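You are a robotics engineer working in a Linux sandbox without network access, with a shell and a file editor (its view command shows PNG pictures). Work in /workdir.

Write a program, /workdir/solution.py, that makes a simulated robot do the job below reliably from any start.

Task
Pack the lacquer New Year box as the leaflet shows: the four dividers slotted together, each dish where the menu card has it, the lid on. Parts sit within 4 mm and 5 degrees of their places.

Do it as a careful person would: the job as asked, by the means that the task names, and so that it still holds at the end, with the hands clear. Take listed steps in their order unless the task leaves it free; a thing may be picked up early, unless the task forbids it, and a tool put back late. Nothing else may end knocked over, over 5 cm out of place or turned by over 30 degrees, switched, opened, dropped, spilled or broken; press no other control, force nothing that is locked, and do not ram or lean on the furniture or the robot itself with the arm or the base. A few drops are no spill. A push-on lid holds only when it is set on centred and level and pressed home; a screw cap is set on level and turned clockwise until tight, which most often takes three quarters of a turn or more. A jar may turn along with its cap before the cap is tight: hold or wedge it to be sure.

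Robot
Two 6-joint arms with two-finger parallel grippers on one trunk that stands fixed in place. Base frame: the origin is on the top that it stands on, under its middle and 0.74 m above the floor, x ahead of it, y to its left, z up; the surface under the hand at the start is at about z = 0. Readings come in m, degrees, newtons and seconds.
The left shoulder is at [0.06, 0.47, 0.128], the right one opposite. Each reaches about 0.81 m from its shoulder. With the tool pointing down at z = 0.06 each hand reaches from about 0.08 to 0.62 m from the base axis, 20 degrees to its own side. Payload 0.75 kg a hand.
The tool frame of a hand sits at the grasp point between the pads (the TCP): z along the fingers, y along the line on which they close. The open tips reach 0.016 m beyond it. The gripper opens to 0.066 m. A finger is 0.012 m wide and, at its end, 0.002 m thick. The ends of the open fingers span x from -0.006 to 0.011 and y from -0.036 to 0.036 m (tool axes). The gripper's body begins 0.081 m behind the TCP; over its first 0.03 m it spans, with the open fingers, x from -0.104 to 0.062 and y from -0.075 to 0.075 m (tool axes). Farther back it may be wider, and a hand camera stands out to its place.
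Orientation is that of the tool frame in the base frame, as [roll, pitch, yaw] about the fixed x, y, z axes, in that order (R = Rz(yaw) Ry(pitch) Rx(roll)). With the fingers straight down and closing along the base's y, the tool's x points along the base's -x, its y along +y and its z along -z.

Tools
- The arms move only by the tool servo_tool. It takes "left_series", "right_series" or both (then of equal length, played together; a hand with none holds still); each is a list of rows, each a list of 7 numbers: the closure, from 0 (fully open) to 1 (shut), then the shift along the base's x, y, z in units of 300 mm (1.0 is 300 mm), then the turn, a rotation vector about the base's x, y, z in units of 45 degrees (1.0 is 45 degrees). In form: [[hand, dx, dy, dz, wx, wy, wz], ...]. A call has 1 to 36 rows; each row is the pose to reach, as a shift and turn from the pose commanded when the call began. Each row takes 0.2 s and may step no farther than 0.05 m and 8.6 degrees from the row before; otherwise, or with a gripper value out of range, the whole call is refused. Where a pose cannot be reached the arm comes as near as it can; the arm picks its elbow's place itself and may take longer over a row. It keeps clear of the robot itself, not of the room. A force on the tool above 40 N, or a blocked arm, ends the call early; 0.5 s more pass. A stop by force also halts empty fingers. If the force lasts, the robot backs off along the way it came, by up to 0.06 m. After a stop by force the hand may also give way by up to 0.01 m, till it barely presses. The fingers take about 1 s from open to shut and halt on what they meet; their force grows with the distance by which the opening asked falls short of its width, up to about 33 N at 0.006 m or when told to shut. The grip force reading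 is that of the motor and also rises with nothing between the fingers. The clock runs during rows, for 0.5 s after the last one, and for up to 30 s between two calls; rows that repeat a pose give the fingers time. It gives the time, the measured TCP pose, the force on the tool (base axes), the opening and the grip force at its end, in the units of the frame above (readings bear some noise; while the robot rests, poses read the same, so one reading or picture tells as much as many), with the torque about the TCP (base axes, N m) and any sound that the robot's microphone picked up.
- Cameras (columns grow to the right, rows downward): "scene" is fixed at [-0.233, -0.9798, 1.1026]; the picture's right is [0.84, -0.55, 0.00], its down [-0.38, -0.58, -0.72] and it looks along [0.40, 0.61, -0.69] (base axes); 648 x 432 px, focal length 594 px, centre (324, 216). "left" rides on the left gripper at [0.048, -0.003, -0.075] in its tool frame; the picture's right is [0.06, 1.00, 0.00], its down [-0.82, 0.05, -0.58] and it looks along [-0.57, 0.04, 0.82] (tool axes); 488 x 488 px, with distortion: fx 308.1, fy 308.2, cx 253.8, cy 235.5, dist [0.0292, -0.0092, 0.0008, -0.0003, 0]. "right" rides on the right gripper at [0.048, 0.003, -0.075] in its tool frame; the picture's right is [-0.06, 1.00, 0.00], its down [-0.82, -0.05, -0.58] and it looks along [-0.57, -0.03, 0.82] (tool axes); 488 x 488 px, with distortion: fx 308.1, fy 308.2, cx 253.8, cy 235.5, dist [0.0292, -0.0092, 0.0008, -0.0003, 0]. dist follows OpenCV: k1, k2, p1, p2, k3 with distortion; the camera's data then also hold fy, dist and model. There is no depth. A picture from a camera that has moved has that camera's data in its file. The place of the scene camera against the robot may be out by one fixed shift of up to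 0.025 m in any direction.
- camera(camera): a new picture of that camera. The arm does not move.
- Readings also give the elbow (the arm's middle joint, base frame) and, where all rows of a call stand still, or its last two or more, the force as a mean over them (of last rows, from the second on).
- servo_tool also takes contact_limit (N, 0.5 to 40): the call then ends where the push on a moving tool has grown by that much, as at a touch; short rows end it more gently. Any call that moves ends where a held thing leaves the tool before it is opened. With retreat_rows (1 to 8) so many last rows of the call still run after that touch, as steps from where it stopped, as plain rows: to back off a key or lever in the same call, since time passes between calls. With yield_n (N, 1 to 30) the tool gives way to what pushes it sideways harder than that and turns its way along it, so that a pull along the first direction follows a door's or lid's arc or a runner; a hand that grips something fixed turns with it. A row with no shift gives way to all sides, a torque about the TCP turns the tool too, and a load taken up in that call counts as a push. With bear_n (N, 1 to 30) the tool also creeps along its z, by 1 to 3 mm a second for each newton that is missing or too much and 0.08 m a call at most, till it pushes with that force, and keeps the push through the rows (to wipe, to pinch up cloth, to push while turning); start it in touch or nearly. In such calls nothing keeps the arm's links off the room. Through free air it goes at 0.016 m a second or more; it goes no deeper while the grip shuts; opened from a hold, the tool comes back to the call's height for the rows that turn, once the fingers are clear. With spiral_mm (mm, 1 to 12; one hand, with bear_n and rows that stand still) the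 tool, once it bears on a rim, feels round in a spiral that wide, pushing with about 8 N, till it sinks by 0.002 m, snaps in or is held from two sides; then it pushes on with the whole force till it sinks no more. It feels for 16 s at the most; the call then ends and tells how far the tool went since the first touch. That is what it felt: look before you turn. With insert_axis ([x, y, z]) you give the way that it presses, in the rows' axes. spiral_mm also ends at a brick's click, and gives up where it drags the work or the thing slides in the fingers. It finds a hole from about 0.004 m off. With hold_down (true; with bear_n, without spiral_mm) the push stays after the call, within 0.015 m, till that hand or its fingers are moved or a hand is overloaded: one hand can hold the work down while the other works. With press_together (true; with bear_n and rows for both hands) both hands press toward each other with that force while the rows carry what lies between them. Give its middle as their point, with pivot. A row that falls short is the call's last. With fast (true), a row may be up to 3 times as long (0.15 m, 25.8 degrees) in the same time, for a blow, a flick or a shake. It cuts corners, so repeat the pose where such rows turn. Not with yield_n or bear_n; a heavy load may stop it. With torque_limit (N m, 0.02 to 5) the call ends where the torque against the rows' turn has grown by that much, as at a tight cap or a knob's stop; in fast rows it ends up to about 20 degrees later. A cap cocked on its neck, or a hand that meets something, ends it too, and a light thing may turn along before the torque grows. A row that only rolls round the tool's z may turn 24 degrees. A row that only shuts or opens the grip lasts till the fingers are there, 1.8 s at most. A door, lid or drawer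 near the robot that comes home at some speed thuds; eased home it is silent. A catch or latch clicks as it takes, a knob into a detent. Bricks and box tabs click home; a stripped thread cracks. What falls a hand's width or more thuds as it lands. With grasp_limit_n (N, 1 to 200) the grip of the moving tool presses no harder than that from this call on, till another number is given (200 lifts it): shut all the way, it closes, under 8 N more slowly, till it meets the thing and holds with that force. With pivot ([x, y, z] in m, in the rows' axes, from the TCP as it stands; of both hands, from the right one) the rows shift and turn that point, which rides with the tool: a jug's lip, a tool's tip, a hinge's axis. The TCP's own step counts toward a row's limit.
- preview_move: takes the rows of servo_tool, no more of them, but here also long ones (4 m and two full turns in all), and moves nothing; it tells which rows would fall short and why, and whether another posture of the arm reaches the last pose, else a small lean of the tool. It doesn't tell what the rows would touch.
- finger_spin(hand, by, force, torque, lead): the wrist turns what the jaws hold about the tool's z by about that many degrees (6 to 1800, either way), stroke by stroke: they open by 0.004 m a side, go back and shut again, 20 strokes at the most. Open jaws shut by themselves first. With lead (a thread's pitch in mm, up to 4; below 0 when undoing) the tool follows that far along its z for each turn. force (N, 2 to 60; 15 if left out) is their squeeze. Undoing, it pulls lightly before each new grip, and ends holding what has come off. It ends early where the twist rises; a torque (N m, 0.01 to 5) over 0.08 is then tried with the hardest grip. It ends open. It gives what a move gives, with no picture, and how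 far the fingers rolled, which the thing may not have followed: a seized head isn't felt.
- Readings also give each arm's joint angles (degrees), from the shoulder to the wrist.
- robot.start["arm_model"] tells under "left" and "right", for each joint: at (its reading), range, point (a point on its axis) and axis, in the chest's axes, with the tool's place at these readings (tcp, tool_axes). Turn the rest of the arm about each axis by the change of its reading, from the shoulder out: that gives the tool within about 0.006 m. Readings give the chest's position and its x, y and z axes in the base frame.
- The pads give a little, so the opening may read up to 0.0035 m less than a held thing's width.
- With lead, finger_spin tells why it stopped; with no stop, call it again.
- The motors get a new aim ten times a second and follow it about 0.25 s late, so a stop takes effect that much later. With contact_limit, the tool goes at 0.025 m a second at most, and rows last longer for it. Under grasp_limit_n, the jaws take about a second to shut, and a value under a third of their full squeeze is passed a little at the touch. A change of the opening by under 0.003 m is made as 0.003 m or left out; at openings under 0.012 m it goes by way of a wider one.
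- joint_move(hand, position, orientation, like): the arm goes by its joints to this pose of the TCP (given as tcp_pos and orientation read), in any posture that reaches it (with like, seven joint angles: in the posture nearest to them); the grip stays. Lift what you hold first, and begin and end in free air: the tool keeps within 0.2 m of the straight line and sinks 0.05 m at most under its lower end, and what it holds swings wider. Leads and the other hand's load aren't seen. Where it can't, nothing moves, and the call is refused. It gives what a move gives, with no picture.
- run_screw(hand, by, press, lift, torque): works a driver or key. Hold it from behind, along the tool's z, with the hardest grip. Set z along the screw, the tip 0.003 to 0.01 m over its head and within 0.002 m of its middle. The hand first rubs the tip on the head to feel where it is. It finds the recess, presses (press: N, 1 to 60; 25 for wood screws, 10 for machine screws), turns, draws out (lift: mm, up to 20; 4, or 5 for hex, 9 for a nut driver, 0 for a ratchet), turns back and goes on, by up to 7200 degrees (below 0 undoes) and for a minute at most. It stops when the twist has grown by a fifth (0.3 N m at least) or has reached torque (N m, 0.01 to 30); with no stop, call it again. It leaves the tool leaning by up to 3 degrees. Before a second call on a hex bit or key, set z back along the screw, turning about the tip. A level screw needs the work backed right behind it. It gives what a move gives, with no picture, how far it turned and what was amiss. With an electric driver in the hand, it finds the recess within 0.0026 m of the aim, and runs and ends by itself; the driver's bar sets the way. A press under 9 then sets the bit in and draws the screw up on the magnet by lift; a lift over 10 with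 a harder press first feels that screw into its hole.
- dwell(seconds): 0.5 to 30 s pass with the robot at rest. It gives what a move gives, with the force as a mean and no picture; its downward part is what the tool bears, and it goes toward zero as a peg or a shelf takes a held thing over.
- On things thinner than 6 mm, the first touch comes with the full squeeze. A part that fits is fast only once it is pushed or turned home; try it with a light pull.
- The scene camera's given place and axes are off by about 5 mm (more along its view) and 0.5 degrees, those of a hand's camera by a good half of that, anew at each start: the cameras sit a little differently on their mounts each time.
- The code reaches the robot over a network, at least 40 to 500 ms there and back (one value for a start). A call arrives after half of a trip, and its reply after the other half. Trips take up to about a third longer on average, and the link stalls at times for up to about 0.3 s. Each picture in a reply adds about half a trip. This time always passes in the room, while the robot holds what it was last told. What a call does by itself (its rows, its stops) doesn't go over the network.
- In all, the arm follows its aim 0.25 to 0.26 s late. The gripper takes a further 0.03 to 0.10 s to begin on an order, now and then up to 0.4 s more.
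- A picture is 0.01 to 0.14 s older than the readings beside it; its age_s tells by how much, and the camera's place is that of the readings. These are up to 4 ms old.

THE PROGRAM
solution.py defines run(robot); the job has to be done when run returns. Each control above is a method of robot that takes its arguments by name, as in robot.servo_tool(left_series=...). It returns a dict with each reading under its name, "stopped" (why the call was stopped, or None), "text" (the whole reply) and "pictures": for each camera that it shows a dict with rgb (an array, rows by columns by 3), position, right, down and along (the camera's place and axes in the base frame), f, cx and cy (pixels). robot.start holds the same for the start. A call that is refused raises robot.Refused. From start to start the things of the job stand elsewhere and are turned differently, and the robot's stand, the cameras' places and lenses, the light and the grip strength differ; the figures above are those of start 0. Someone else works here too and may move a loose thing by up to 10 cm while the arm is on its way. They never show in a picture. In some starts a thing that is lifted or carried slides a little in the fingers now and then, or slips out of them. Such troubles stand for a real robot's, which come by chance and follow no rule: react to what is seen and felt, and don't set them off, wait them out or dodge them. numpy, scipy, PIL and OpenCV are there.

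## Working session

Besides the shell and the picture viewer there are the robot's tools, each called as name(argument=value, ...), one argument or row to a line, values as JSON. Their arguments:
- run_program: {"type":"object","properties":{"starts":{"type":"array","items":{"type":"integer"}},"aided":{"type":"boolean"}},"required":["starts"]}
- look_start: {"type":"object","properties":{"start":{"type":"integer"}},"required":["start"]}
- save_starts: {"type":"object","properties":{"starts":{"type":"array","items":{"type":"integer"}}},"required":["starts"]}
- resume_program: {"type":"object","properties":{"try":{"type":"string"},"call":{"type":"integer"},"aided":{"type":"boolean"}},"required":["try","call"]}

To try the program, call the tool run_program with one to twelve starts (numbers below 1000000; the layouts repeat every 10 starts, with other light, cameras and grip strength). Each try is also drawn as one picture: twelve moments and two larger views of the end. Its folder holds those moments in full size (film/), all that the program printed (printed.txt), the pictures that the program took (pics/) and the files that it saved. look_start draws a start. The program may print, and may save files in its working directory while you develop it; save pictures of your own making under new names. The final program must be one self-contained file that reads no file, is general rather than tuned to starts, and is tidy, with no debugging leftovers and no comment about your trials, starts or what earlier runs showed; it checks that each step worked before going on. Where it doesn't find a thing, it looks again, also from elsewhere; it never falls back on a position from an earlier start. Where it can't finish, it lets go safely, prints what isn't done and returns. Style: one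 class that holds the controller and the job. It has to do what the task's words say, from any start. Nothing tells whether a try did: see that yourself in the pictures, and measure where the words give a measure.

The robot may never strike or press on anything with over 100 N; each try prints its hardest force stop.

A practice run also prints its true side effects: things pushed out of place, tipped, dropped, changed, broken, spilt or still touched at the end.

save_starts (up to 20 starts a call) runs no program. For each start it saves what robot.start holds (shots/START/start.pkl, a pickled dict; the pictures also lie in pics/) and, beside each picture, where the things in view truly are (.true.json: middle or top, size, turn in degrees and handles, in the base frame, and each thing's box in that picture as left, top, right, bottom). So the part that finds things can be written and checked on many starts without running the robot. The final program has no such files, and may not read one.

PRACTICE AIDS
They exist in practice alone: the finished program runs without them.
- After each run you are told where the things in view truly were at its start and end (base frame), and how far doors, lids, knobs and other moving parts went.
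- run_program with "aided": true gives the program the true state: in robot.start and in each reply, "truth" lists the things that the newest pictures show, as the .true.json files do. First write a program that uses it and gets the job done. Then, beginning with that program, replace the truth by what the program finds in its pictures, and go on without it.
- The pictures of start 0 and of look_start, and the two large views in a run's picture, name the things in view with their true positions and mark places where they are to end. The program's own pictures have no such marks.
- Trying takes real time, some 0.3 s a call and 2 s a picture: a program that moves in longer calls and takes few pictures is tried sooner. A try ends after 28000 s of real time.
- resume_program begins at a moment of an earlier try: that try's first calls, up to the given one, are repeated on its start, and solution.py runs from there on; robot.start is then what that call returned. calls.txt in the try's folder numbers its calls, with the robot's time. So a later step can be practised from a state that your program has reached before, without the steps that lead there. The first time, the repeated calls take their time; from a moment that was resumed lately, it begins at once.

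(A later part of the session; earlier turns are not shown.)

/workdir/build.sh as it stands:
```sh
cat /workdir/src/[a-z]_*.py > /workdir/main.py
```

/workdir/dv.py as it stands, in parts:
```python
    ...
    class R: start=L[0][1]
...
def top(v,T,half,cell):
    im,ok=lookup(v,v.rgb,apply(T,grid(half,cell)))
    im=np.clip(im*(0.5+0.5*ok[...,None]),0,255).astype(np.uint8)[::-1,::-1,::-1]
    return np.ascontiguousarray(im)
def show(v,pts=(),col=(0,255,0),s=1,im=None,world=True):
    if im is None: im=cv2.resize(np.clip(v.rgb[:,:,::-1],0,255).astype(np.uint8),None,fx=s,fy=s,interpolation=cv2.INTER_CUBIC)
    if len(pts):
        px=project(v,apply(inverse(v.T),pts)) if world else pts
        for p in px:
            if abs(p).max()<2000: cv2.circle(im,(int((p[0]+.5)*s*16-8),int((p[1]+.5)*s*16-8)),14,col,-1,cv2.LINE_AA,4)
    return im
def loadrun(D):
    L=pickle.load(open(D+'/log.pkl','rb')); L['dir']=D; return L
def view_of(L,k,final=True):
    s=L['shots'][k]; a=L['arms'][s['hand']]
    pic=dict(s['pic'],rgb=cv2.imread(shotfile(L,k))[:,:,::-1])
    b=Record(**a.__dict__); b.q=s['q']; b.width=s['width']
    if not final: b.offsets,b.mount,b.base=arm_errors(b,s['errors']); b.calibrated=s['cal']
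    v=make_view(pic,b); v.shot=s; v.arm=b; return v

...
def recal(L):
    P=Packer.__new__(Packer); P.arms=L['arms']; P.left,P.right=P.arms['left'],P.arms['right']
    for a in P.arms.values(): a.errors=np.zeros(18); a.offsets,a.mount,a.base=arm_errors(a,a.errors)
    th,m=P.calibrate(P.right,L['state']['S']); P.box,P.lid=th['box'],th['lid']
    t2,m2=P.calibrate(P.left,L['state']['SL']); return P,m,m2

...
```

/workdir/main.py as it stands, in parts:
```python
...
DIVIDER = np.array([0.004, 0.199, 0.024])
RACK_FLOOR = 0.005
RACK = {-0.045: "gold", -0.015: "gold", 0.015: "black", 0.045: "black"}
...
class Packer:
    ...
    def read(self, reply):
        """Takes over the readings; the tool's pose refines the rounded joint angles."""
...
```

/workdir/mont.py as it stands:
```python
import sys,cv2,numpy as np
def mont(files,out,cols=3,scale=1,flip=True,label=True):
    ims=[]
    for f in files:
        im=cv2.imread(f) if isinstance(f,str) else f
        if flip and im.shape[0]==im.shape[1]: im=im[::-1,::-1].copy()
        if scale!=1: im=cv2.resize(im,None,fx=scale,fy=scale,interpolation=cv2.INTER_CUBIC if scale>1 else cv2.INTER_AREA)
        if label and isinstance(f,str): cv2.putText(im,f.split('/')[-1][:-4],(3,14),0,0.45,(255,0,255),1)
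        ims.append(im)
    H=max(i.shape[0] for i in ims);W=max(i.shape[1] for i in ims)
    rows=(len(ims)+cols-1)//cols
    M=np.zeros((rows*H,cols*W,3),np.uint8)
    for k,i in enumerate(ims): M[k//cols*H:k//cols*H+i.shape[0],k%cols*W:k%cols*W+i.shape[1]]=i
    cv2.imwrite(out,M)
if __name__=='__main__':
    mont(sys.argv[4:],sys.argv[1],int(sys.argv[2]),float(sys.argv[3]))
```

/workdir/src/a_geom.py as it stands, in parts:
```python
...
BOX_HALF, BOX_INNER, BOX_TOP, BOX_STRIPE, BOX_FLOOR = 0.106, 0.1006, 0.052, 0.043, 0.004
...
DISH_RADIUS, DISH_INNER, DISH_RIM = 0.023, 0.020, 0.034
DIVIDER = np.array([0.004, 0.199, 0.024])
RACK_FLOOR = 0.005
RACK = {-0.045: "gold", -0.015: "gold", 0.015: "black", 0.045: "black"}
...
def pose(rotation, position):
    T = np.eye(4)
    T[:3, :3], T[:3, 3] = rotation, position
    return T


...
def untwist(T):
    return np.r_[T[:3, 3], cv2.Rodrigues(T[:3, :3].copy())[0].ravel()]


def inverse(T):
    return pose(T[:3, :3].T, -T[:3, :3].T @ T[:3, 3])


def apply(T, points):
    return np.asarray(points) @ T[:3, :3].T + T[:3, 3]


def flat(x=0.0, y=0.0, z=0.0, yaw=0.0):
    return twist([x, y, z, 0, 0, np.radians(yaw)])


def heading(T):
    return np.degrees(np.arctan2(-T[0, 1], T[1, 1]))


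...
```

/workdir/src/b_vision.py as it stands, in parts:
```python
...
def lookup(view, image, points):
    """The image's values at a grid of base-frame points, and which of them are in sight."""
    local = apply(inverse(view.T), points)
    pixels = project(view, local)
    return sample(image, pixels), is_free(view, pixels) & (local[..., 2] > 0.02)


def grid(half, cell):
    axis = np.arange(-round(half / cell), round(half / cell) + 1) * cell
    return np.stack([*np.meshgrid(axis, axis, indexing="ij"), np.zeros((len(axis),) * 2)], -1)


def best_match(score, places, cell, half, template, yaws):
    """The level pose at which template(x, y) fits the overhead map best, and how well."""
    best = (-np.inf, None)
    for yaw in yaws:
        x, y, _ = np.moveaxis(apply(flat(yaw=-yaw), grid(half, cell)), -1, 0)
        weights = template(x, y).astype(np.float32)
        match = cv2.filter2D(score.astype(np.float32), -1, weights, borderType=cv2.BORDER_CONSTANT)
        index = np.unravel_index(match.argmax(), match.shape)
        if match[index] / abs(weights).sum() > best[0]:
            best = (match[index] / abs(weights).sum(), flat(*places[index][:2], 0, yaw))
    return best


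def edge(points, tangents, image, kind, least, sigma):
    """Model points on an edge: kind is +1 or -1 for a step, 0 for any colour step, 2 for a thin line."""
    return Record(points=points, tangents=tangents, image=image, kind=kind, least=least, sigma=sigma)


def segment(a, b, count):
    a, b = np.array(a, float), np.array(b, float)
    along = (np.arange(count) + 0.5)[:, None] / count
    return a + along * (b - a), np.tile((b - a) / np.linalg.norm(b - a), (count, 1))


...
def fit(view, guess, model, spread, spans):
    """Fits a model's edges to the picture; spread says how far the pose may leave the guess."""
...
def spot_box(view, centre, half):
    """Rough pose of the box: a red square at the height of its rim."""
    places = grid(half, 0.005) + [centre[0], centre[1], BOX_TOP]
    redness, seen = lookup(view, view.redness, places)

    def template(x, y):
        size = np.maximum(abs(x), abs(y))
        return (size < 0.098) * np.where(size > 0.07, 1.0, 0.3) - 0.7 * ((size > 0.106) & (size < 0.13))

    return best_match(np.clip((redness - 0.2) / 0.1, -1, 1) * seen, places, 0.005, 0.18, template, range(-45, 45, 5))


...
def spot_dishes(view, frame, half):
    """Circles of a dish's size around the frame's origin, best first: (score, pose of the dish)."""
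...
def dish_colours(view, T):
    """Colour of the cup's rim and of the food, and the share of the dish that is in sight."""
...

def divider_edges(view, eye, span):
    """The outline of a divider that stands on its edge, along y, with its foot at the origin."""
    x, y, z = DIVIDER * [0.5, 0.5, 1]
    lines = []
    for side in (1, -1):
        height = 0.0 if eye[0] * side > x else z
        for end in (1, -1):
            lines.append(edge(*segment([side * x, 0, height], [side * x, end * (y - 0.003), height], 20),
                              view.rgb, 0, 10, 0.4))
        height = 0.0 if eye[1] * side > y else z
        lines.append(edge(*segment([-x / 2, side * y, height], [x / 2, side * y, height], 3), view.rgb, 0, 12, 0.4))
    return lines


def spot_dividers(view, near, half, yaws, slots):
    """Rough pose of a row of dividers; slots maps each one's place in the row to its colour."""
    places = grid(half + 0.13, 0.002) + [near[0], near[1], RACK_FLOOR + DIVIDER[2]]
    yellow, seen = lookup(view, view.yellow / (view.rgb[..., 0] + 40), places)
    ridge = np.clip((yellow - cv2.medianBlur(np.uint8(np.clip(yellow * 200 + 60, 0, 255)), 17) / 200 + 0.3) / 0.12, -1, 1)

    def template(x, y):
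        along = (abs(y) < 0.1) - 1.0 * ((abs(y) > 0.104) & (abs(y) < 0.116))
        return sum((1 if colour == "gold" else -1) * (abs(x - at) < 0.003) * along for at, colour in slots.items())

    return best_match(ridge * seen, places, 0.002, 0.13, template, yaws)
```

View /workdir/v/a.png

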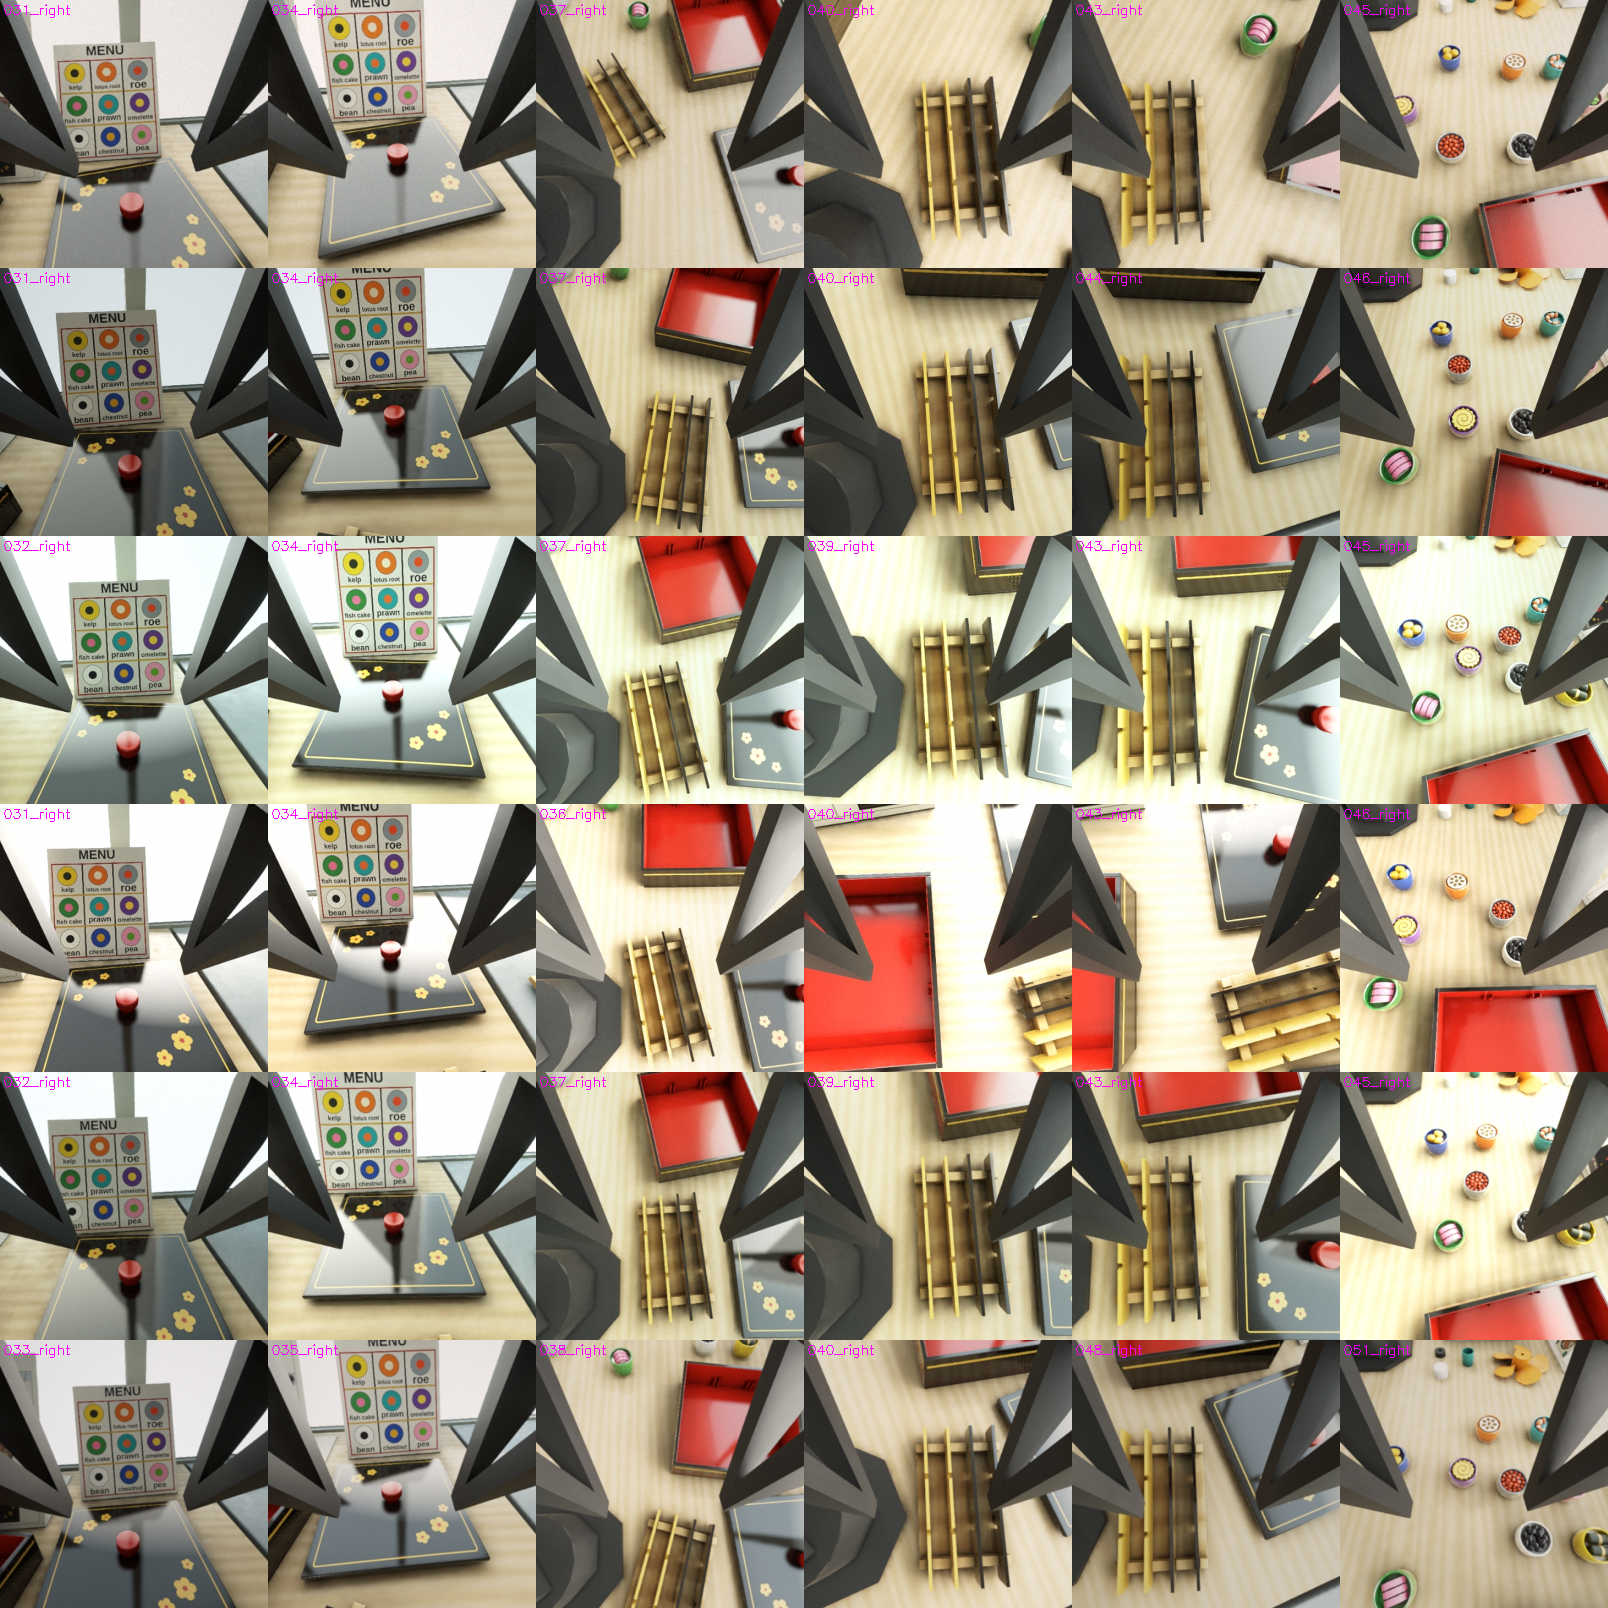

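```bash
cd /workdir; python3 - <<'E'
s=open('src/b_vision.py').read()
i=s.index('def spot_dividers')
s=s[:i]+'''def spot_dividers(view, near, half, yaws, slots):
    """Rough pose of a row of dividers, light or dark against the rack; slots maps their places to their colours."""
    places = grid(half + 0.13, 0.002) + [near[0], near[1], RACK_FLOOR + DIVIDER[2]]
    green, seen = lookup(view, np.log(view.rgb[..., 1] + 20) * 44, places)
    ridge = np.clip((green - cv2.medianBlur(np.uint8(np.clip(green, 0, 255)), 15)) / 10, -1, 1)

    def template(x, y):
        gold = abs(y) < 0.065
        black = -1.0 * (abs(y) < 0.1) - 1.0 * (abs(abs(y) - 0.09) < 0.01) + 2.0 * (abs(abs(y) - 0.109) < 0.007)
        return sum((abs(x - at) < 0.0025) * (gold if colour == "gold" else black) for at, colour in slots.items())

    return best_match(ridge * seen, places, 0.002, 0.13, template, yaws)
'''
open('src/b_vision.py','w').write(s)
open('dv.py','a').write('''
def alltruth(L):
    T={}
    for e in L['log']:
        for t in e[3].get('truth') or []: T.setdefault(t['name'],t)
    return T
def gauge(P,T):
    A=np.array([T[k]['centre'][:2] for k in ('lacquer box','lacquer lid')]); B=np.array([P.box[:2,3],P.lid[:2,3]])
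    ang=lambda d:np.degrees(np.arctan2(d[1],d[0])); G=flat(yaw=ang(B[1]-B[0])-ang(A[1]-A[0]))
    G[:2,3]=B.mean(0)-G[:2,:2]@A.mean(0); return G
''')
E
sh build.sh; cat > an17.py <<'E'
from dv import *
ims=[]
for D in sorted(glob.glob('runs/009_*')):
    L=loadrun(D); P,_,_=recal(L); n=len([s for s in L['shots'] if s['hand']=='right']); T=alltruth(L); G=gauge(P,T)
    t=T['divider rack']; R=G@flat(*t['centre'][:2],0,t['yaw']+90)
    v=view_of(L,n-5); sc,E=spot_dividers(v,(0.23,-0.41),0.2,range(-180,180,4),RACK)
    print(D,'%.2f'%sc,(untwist(inverse(R)@E)*U)[[0,1,5]])
    for k,at in ((n-4,-.045),(n-3,.045)):
        v=view_of(L,k); sl={a:c for a,c in RACK.items() if a>=at}
        sc,E2=spot_dividers(v,E[:2,3],.11,heading(E)+np.arange(-30,31,2),sl)
        f=fit(v,E2@flat(at,0,RACK_FLOOR),divider_edges,[.003,.004,.0003,.002,.002,.04],(5,3,2,2))
        print('     %.2f'%sc,(untwist(inverse(R)@E2)*U)[[0,1,5]],f.count,'%.2f'%f.share,untwist(inverse(R@flat(at,0,RACK_FLOOR))@f.pose)*U)
        if f.count: ims.append(show(v,f.pixels,s=2,world=False)[50:700,380:640])
mont([i[::-1,::-1] for i in ims],'v/a.png',6,1,flip=False)
E
python3 an17.py
```

```text
runs/009_start20 0.60 [-0.63  0.24  0.12]
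     0.49 [0.3  2.   0.12] 68 0.79 [ 0.76  1.46  0.01 -0.    0.    0.03]
     0.74 [-30.16   0.02   0.12] 61 0.71 [-29.45  -0.43   0.21   0.    -0.    -0.01]
runs/009_start21 0.68 [ 0.02 -1.21 -0.71]
     0.49 [-0.37  0.75  1.29] 79 0.92 [ 0.17  1.4   0.    0.    0.   -0.07]
     0.78 [49.84 25.05  9.29] 41 0.48 [48.97 35.22  0.01  0.   -0.    8.66]
runs/009_start23 0.59 [ 0.41  2.83 -1.  ]
     0.51 [-0.53 -3.1   1.  ] 73 0.85 [-0.4  -2.26  0.01  0.    0.    0.35]
     0.69 [-0.84 -5.08  1.  ] 66 0.77 [-0.08 -4.16 -0.01 -0.    0.02  0.36]
runs/009_start24 0.54 [-0.16  4.06 -2.33]
     0.24 [  2.4  129.63  -2.33] 12 0.43 [  0.03 131.58   0.04  -0.    -0.01  -1.08]
     0.61 [-2.48  2.45 -0.33] 47 0.78 [-0.61 -0.98 -0.01  0.    0.02 -0.6 ]
runs/009_start26 0.61 [-1.11  3.38 -2.11]
     0.51 [-65.58  -8.25  -0.11] 0 0.00 [-65.58  -8.17   0.     0.     0.    -0.11]
     0.77 [-1.18  1.38 -0.11] 70 0.81 [ 0.06 -0.01  0.17 -0.    0.   -0.49]
runs/009_start28 0.42 [-0.82 27.02 -1.46]
     0.57 [-0.77  1.73  0.54] 74 0.86 [-0.41  0.23  0.02 -0.    0.    0.24]
     0.74 [51.04 29.65 20.54] 59 0.69 [47.   46.01 -0.01  0.   -0.01 20.32]
```

View /workdir/v/a.png

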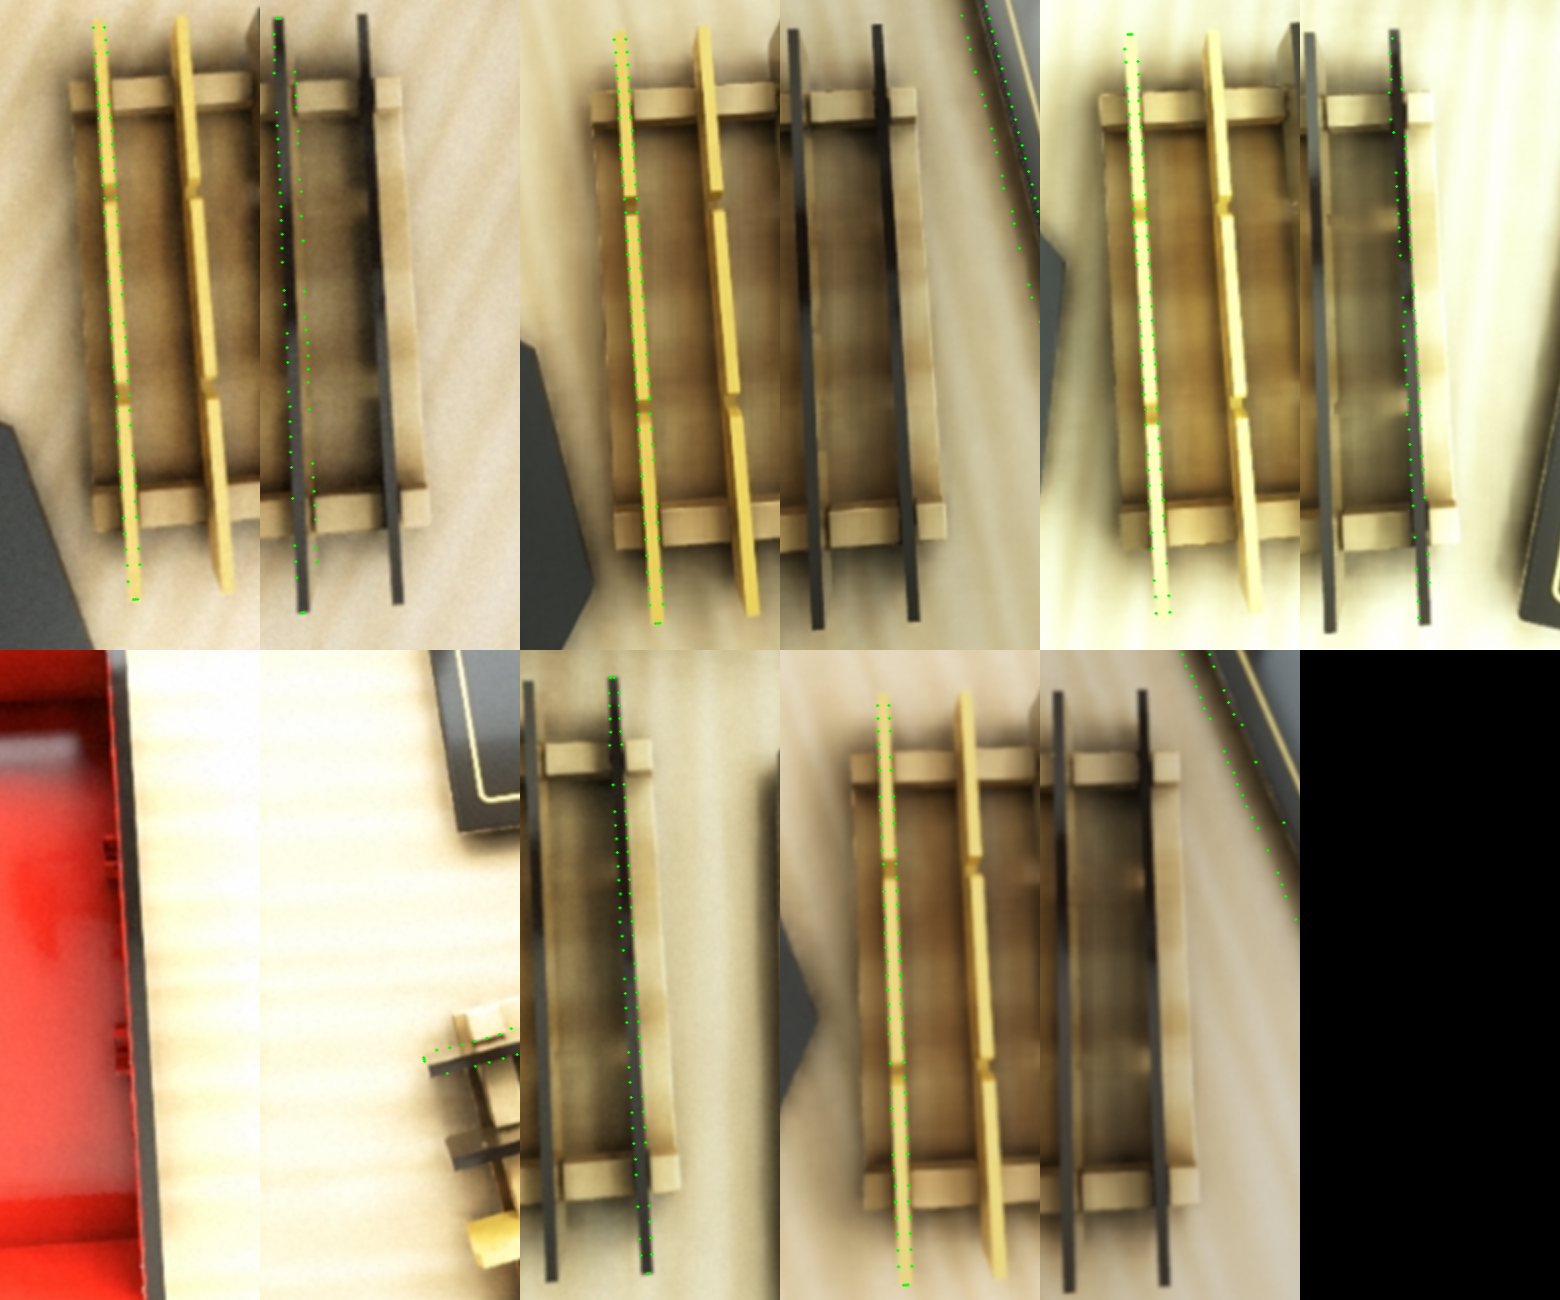

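```bash
cd /workdir; python3 - <<'E'
s=open('src/b_vision.py').read()
i=s.index('def divider_edges')
s=s[:i]+'''def divider_edges(view, eye, span):
    """The long sides of the outline of a divider that stands along y with its foot at the origin."""
    x, y, z = DIVIDER * [0.5, 0.5, 1]
    return [edge(*segment([side * x, 0, height], [side * x, end * (y - 0.003), height], 20), view.rgb, 0, 10, 0.4)
            for side, height in ((1, z * (eye[0] < x)), (-1, z * (eye[0] > -x))) for end in (1, -1)]


def lengthwise(view, T, colour, span):
    """How far a divider lies along its length from T, by its ends and a gold one's slots; and how clearly."""
    step = 0.00025
    y = np.arange(-0.11 - span, 0.11 + span, step)
    points = np.stack(np.broadcast_arrays(np.array([-0.001, 0, 0.001])[:, None], y, DIVIDER[2]), -1)
    profile, seen = lookup(view, np.log(view.rgb + 30), apply(T, points))
    profile, seen = profile.mean(0), seen.all(0)
    shifts = np.arange(-span, span, step)

    def mean(centre, width):
        index = np.round((shifts + centre - y[0]) / step).astype(int)[:, None] + np.arange(-width, width + 1)
        return np.where(seen[index].all(1)[:, None], profile[index].mean(1), np.nan)

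    score = np.zeros(len(shifts))
    for end in (DIVIDER[1] / 2, -DIVIDER[1] / 2):
        jump = mean(end + 0.001 * np.sign(end), 4) - mean(end - 0.001 * np.sign(end), 4)
        score += np.nan_to_num(np.sqrt(np.maximum(jump[:, 2] if colour == "gold" else jump.mean(1), 0)))
    for slot in (SLOT, -SLOT) if colour == "gold" else ():
        dip = np.minimum(mean(slot - 0.0065, 6), mean(slot + 0.0065, 6)) - mean(slot, 14)
        score += np.nan_to_num(np.sqrt(np.maximum(dip[:, 1], 0)))
    return shifts[score.argmax()], score.max()


def spot_dividers(view, near, half, yaws, slots, squares):
    """Rough pose of a row of dividers, light or dark against the rack; slots maps their places to their colours."""
    places = grid(half + 0.13, 0.002) + [near[0], near[1], RACK_FLOOR + DIVIDER[2]]
    green, seen = lookup(view, np.log(view.rgb[..., 1] + 20) * 44, places)
    ridge = np.clip((green - cv2.medianBlur(np.uint8(np.clip(green, 0, 255)), 15)) / 10, -1, 1)
    for T in squares:
        seen &= abs(apply(inverse(T), places)[..., :2]).max(-1) > BOX_HALF + 0.012

    def template(x, y):
        gold = abs(y) < 0.065
        black = -1.0 * (abs(y) < 0.1) - 1.0 * (abs(abs(y) - 0.09) < 0.01) + 2.0 * (abs(abs(y) - 0.109) < 0.007)
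        return sum((abs(x - at) < 0.0025) * (gold if colour == "gold" else black) for at, colour in slots.items())

    return best_match(ridge * seen, places, 0.002, 0.13, template, yaws, 0.13)
'''
s=s.replace('''def best_match(score, places, cell, half, template, yaws):
    """The level pose at which template(x, y) fits the overhead map best, and how well."""
    best = (-np.inf, None)
''','''def best_match(score, places, cell, half, template, yaws, border):
    """The level pose at which template(x, y) fits the overhead map best, and how well."""
    best, inner = (-np.inf, None), (slice(round(border / cell), -round(border / cell)),) * 2
''').replace('''borderType=cv2.BORDER_CONSTANT)
        index = np.unravel_index(match.argmax(), match.shape)
        if match[index] / abs(weights).sum() > best[0]:
            best = (match[index] / abs(weights).sum(), flat(*places[index][:2], 0, yaw))''','''borderType=cv2.BORDER_CONSTANT)[inner]
        index = np.unravel_index(match.argmax(), match.shape)
        if match[index] / abs(weights).sum() > best[0]:
            best = (match[index] / abs(weights).sum(), flat(*places[inner][index][:2], 0, yaw))''').replace("template, range(-45, 45, 5))","template,\n                      range(-45, 45, 5), 0.05)")
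open('src/b_vision.py','w').write(s)
s=open('src/a_geom.py').read().replace("RACK_FLOOR = 0.005","SLOT, RACK_FLOOR = 0.0334, 0.005"); open('src/a_geom.py','w').write(s)
E
sh build.sh; cat > an17.py <<'E'
from dv import *
for D in sorted(glob.glob('runs/009_*')):
    L=loadrun(D); P,_,_=recal(L); n=len([s for s in L['shots'] if s['hand']=='right']); T=alltruth(L); G=gauge(P,T)
    t=T['divider rack']; R=G@flat(*t['centre'][:2],0,t['yaw']+90)
    v=view_of(L,n-5); sc,E=spot_dividers(v,(0.23,-0.41),0.2,range(-180,180,4),RACK,(P.box,P.lid))
    print(D,'%.2f'%sc,(untwist(inverse(R)@E)*U)[[0,1,5]])
    for k,at in ((n-5,-.045),(n-4,-.045),(n-4,-.015),(n-3,.015),(n-3,.045)):
        v=view_of(L,k); sl={a:c for a,c in RACK.items() if a>=at}
        sc,E2=spot_dividers(v,E[:2,3],.006,heading(E)+np.arange(-4,5,1),sl,(P.box,P.lid))
        f=fit(v,E2@flat(at,0,RACK_FLOOR),divider_edges,[.003,.001,.0003,.002,.002,.04],(3,2,2))
        d,c=lengthwise(v,f.pose,RACK[at],.035)
        print('     %.2f'%sc,f.count,'%.2f %.2f'%(f.share,c),(untwist(inverse(R@flat(at,0,RACK_FLOOR))@f.pose@flat(0,d))*U)[[0,1,5]],end='')
    print()
E
python3 an17.py; cat > an18.py <<'E'
from dv import *
F=[];ims=[]
for D in sorted(glob.glob('runs/009_*')):
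    L=loadrun(D); P,_,_=recal(L); n=len([s for s in L['shots'] if s['hand']=='right']); T=alltruth(L); G=gauge(P,T)
    dishes={k[:-5]:apply(G,t['centre'])[:2] for k,t in T.items() if k.endswith(' dish')}
    good=[];bad=[];miss=0; t0=time.time()
    for k in [n-2,n-1]+list(range(len(L['shots'])-5,len(L['shots']))):
        v=view_of(L,k); hit=set()
        for sc,E in spot_dishes(v,flat(.33,.08),.25):
            f=fit(v,E,dish_edges,[.002,.002,.0005,.002,.002,.001],(2,2)); c,vis=dish_colours(v,f.pose)
            name=min(dishes,key=lambda n:np.linalg.norm(dishes[n]-f.pose[:2,3])); e=f.pose[:2,3]-dishes[name]
            if np.linalg.norm(e)<.02:
                hit.add(name); good.append((sc,f.share,vis,*e*1e3))
                if c is not None and vis>.6: F.append((D,k,name,c,v.rgb[v.free>0].mean(0),top(v,f.pose@flat(z=DISH_RIM),.03,.001)))
            else: bad.append((sc,f.share,vis))
        for name in dishes:
            if name not in hit and dish_colours(v,flat(*dishes[name]))[1]>.8: miss+=1
    g=np.array(good); g=g[g[:,2]>.8]
    print(D,len(g),'score',np.percentile(g[:,0],[0,10,50]),'share',np.percentile(g[:,1],[0,10,50]),'err',g[:,3:].mean(0),g[:,3:].std(0),'miss',miss,'bad',len(bad),np.array(sorted(bad)[-3:]).ravel(),'%.1fs'%(time.time()-t0))
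pickle.dump(F,open('/tmp/F.pkl','wb'))
names=sorted(set(f[2] for f in F))
rows=[np.hstack(([f[5] for f in F if f[2]==n]+[np.zeros((61,61,3),np.uint8)]*30)[:26]) for n in names]
cv2.imwrite('v/a.png',np.vstack(rows))
E
python3 an18.py
```

```text
runs/009_start20 0.60 [-0.63  0.24  0.12]
     0.60 0 0.00 0.23 [-0.62 -6.36  0.12]     0.49 65 0.81 1.81 [ 0.75 -0.09  0.04]     0.47 31 0.39 0.95 [-1.12 -1.34 -1.48]     0.73 64 0.80 1.62 [ 0.49 -0.23  0.03]     0.73 66 0.82 1.58 [ 0.62 -0.16  0.01]
runs/009_start21 0.68 [ 0.02 -1.21 -0.71]
     0.70 64 0.80 2.04 [-0.2   0.06 -0.04]     0.53 73 0.91 2.03 [ 0.17  0.56 -0.06]     0.51 32 0.40 1.38 [-1.36  0.86  1.61]     0.76 63 0.79 1.64 [ 0.04  0.08 -0.01]     0.78 69 0.86 1.74 [0.21 0.23 0.01]
runs/009_start23 0.59 [ 0.41  2.83 -1.  ]
     0.69 71 0.89 1.26 [ 0.1  -2.15  0.42]     0.52 69 0.86 1.36 [-0.4  -1.1   0.34]     0.47 62 0.78 1.49 [-0.27 -0.34  0.35]     0.63 40 0.50 1.38 [-0.74 -1.09 -0.19]     0.70 61 0.76 1.63 [-0.13 -1.1   0.36]
runs/009_start24 0.54 [-0.16  4.06 -2.33]
     0.66 64 0.80 1.21 [-0.52 -1.15 -0.6 ]     0.21 11 0.61 0.10 [ -2.2  -14.17  -0.72]     0.24 19 0.70 0.32 [-1.23  8.4  -0.3 ]     0.58 58 0.84 0.70 [-0.78 -0.46 -0.51]     0.62 30 0.46 0.77 [-1.78 -0.89 -1.44]
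runs/009_start26 0.61 [-1.11  3.38 -2.11]
     0.63 65 0.81 1.36 [-0.31  0.9  -0.56]     0.45 67 0.84 1.49 [ 0.1   1.97 -0.57]     0.44 47 0.59 1.69 [ 0.42  1.66 -0.54]     0.78 73 0.91 1.53 [-0.06  0.32 -0.53]     0.81 67 0.84 1.62 [ 0.04 -0.01 -0.49]
runs/009_start28 0.42 [-0.82 27.02 -1.46]
     0.47 56 0.80 1.25 [-0.72 -0.3   0.1 ]     0.38 65 0.81 1.76 [-0.42  0.03  0.23]     0.29 59 0.74 1.85 [0.07 0.22 0.19]     0.52 39 0.49 0.90 [-2.35 -0.08 -1.31]     0.54 24 0.30 0.84 [-2.74 -0.34 -1.61]
runs/009_start20 30 score [0.46 0.56 0.78] share [0.4  0.52 0.59] err [2.46 0.25] [2.24 1.75] miss 0 bad 49 [0.39 0.4  1.   0.42 0.36 1.   0.45 0.4  1.  ] 1.4s
runs/009_start21 30 score [0.47 0.61 0.77] share [0.46 0.52 0.64] err [0.74 1.67] [2.35 3.2 ] miss 0 bad 45 [0.42 0.39 1.   0.44 0.4  1.   0.44 0.52 1.  ] 1.3s
runs/009_start23 39 score [0.37 0.54 0.78] share [0.32 0.39 0.61] err [-0.61 -0.98] [3.87 1.42] miss 0 bad 46 [0.34 0.35 1.   0.36 0.39 1.   0.38 0.29 1.  ] 1.4s
runs/009_start24 30 score [0.33 0.67 0.8 ] share [0.33 0.46 0.58] err [ 4.34 -1.48] [4.97 3.41] miss 0 bad 34 [0.33 0.37 1.   0.38 0.15 1.   0.39 0.35 1.  ] 1.2s
runs/009_start26 31 score [0.3  0.53 0.73] share [0.48 0.55 0.6 ] err [ 2.62 -0.55] [1.99 1.03] miss 0 bad 51 [0.43 0.39 1.   0.44 0.35 1.   0.49 0.25 1.  ] 1.3s
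runs/009_start28 31 score [0.32 0.61 0.78] share [0.51 0.55 0.62] err [5.54 0.16] [4.43 1.51] miss 0 bad 22 [0.42 0.41 0.92 0.44 0.36 1.   0.44 0.31 1.  ] 1.2s
```

View /workdir/v/a.png

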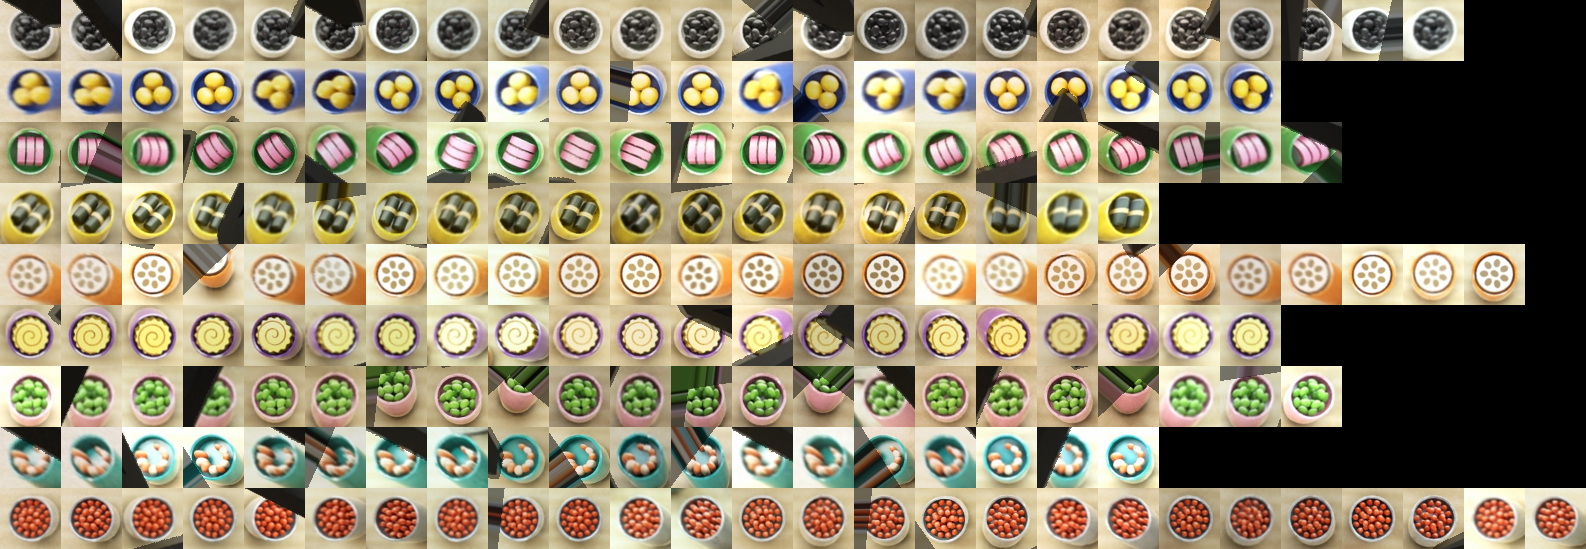

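```bash
cd /workdir; cat > an19.py <<'E'
from dv import *
F=pickle.load(open('/tmp/F.pkl','rb')); names=sorted(set(f[2] for f in F))
M={n:np.median([f[3] for f in F if f[2]==n],0) for n in names}
for n in names: print(n,M[n].round())
def dist(c,p):
    d=(np.log(c+20)-np.log(p+20)).reshape(2,3); lum=d.mean(1); ch=d-lum[:,None]
    return np.sqrt((ch**2).sum()/.1**2+(lum[0]-lum[1])**2/.3**2+lum.mean()**2/.3**2)
R=np.array([[dist(f[3],M[n]) for n in names] for f in F]); y=np.array([names.index(f[2]) for f in F])
own=R[np.arange(len(y)),y]; R2=R.copy(); R2[np.arange(len(y)),y]=99; oth=R2.min(1)
for i,n in enumerate(names): print(n,np.percentile(own[y==i],[50,90,100]),np.percentile(oth[y==i],[0,10,50]),(oth-own)[y==i].min().round(1))
ims=[]
for D in sorted(glob.glob('runs/009_*')):
    L=loadrun(D); P,_,_=recal(L); n=len([s for s in L['shots'] if s['hand']=='right']); v=view_of(L,n-7); T=alltruth(L)
    print([ (k,t['centre'],t['size'],t['yaw']) for k,t in T.items() if 'menu' in k or 'leaf' in k])
    g=grid(.16,.001); lean=np.radians(20); Pp=np.array([.60,P.lid[1,3]+.02,.11])-g[...,0:1]*[np.sin(lean),0,np.cos(lean)]-g[...,1:2]*[0,1,0]
    ims.append(np.clip(lookup(v,v.rgb,Pp)[0],0,255).astype(np.uint8)[:,:,::-1])
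mont(ims,'v/a.png',3,1.5,flip=False)
E
python3 an19.py
```

```text
bean [235. 230. 222.  70.  68.  64.]
chestnut [117. 134. 187. 206. 183. 101.]
fish cake [138. 183. 120. 194. 159. 161.]
kelp [225. 210.  91. 118. 117.  89.]
lotus root [229. 172. 109. 226. 211. 184.]
omelette [157. 123. 166. 238. 217. 135.]
pea [223. 181. 182. 127. 161.  82.]
prawn [110. 191. 179. 165. 160. 140.]
roe [198. 197. 190. 177.  82.  57.]
bean [0.41 0.74 1.03] [4.07 4.23 4.67] 3.3
chestnut [1.1  1.65 1.87] [2.17 2.49 3.28] 0.6
fish cake [1.2  1.47 1.77] [3.31 3.43 3.97] 1.9
kelp [0.92 1.34 2.11] [2.67 2.93 3.48] 0.6
lotus root [0.82 1.82 4.06] [2.79 3.02 3.35] -0.3
omelette [1.   1.85 2.37] [2.82 3.04 3.35] 1.5
pea [0.98 4.18 4.74] [2.53 2.71 3.89] -2.0
prawn [1.51 2.18 2.46] [2.7  2.99 4.95] 0.6
roe [0.7  1.18 3.87] [4.23 5.02 5.42] 0.4
[('leaflet', [0.641, -0.069, 0.133], [0.42, 0.193, 0.265], -91.0), ('menu card', [0.663, -0.405, 0.107], [0.21, 0.148, 0.213], -90.0)]
[]
[('menu card', [0.66, -0.444, 0.107], [0.21, 0.148, 0.213], -91.0), ('leaflet', [0.603, 0.038, 0.133], [0.42, 0.193, 0.265], -82.0)]
[('menu card', [0.669, -0.411, 0.107], [0.21, 0.148, 0.213], -91.0), ('leaflet', [0.622, -0.048, 0.133], [0.42, 0.193, 0.265], -84.0)]
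[('leaflet', [0.597, 0.01, 0.133], [0.42, 0.193, 0.265], -86.0)]
[]
```

View /workdir/v/a.png

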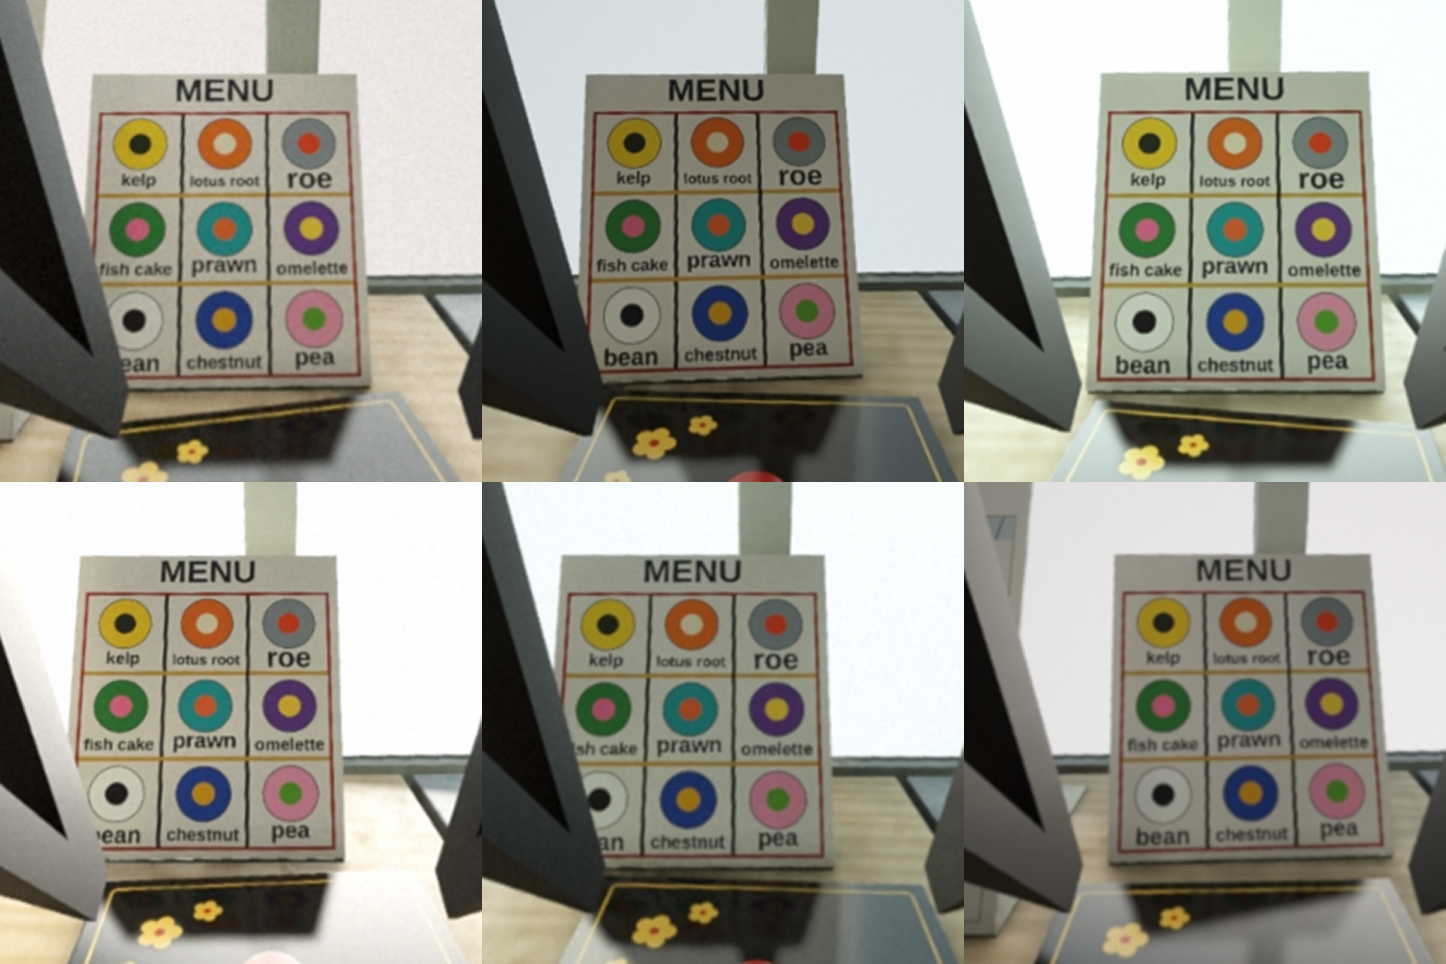

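```bash
cd /workdir; cat > an20.py <<'E'
from dv import *
F=pickle.load(open('/tmp/F.pkl','rb')); names=sorted(set(f[2] for f in F))
g=grid(.03,.001); r=np.hypot(g[...,0],g[...,1])
runs={}
def feats(im,zones): return np.concatenate([np.exp(np.log(im[(r>=a)&(r<b)][:,::-1]+20.).mean(0))-20 for a,b in zones])
keep=[f for f in F if not (f[2]=='pea' and f[3][3]>f[3][4])]
for zones in ([(.0205,.0225),(0,.016)],[(.018,.0225),(0,.015)],[(.019,.023),(0,.014)],[(.0205,.0225),(.0165,.02),(0,.015)]):
    X=np.array([feats(f[5],zones) for f in keep]); y=np.array([names.index(f[2]) for f in keep]); M=np.array([np.median(X[y==i],0) for i in range(9)])
    d=(np.log(X[:,None]+20)-np.log(M[None]+20)).reshape(len(X),9,-1,3); lum=d.mean(3); ch=d-lum[...,None]; lm=lum.mean(2)
    R=np.sqrt((ch**2).sum((2,3))/.1**2+((lum-lm[...,None])**2).sum(2)/.25**2+lm**2/.35**2)
    own=R[np.arange(len(y)),y]; R[np.arange(len(y)),y]=99; oth=R.min(1)
    print(zones,'own',np.percentile(own,[50,90,99]),'margin',np.percentile(oth-own,[0,2,10,50]))
    if zones[0][0]==.018: print({n:M[i].round().astype(int).tolist() for i,n in enumerate(names)})
order=['kelp','lotus root','roe','fish cake','prawn','omelette','bean','chestnut','pea']; im=cv2.imread('v/a.png')[:,:,::-1].astype(float); out={n:[] for n in order}
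for pts in ([(634,143),(717,142),(799,142),(633,226),(719,224),(803,222),(632,315),(720,313),(807,311)],[(1149,143),(1235,143),(1320,143),(1147,230),(1235,230),(1323,229),(1144,322),(1235,322),(1327,322)],[(1163,622),(1247,622),(1327,621),(1163,705),(1247,705),(1331,704),(1162,795),(1251,793),(1337,791)]):
    for n,(u,v) in zip(order,pts):
        Y,X=np.mgrid[:im.shape[0],:im.shape[1]]; rr=np.hypot(X-u,Y-v)/1.5
        L=np.log(im+20); s=L[(rr>21)&(rr<24)].mean(0); out[n].append(np.exp(np.r_[L[(rr>10)&(rr<15)].mean(0)-s,L[rr<5].mean(0)-s]))
for n in order: print(n,(np.mean(out[n],0)*100).round().astype(int).tolist(),np.std(np.log(out[n]),0))
E
python3 an20.py
```

```text
[(0.0205, 0.0225), (0, 0.016)] own [0.88 1.76 2.77] margin [-0.14  0.41  1.28  2.53]
[(0.018, 0.0225), (0, 0.015)] own [0.94 1.87 3.34] margin [-0.35  0.39  1.41  2.67]
{'bean': [143, 139, 128, 59, 58, 55], 'chestnut': [86, 98, 129, 198, 177, 87], 'fish cake': [86, 124, 75, 197, 155, 159], 'kelp': [159, 140, 58, 108, 109, 80], 'lotus root': [196, 155, 113, 220, 206, 176], 'omelette': [115, 89, 99, 237, 218, 136], 'pea': [150, 120, 109, 116, 156, 66], 'prawn': [87, 112, 100, 145, 155, 129], 'roe': [144, 117, 105, 168, 73, 48]}
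[(0.019, 0.023), (0, 0.014)] own [0.92 1.83 3.04] margin [-0.34  0.35  1.34  2.71]
[(0.0205, 0.0225), (0.0165, 0.02), (0, 0.015)] own [1.22 2.15 3.77] margin [0.09 0.99 1.97 3.3 ]
kelp [112, 101, 35, 31, 34, 30] [0.01 0.01 0.02 0.01 0.01 0.03]
lotus root [103, 58, 31, 109, 109, 100] [0.01 0.01 0.03 0.01 0.01 0.01]
roe [72, 79, 84, 114, 46, 32] [0.03 0.03 0.03 0.02 0.02 0.02]
fish cake [33, 64, 40, 108, 58, 80] [0.01 0.   0.02 0.01 0.02 0.02]
prawn [29, 78, 86, 110, 57, 39] [0.02 0.   0.01 0.   0.01 0.04]
omelette [51, 38, 73, 109, 97, 42] [0.   0.02 0.01 0.01 0.01 0.04]
bean [108, 110, 114, 26, 25, 28] [0.   0.01 0.01 0.02 0.02 0.03]
chestnut [29, 40, 78, 101, 77, 27] [0.02 0.01 0.01 0.01 0.   0.05]
pea [109, 75, 92, 51, 80, 36] [0.02 0.01 0.02 0.02 0.01 0.04]
```

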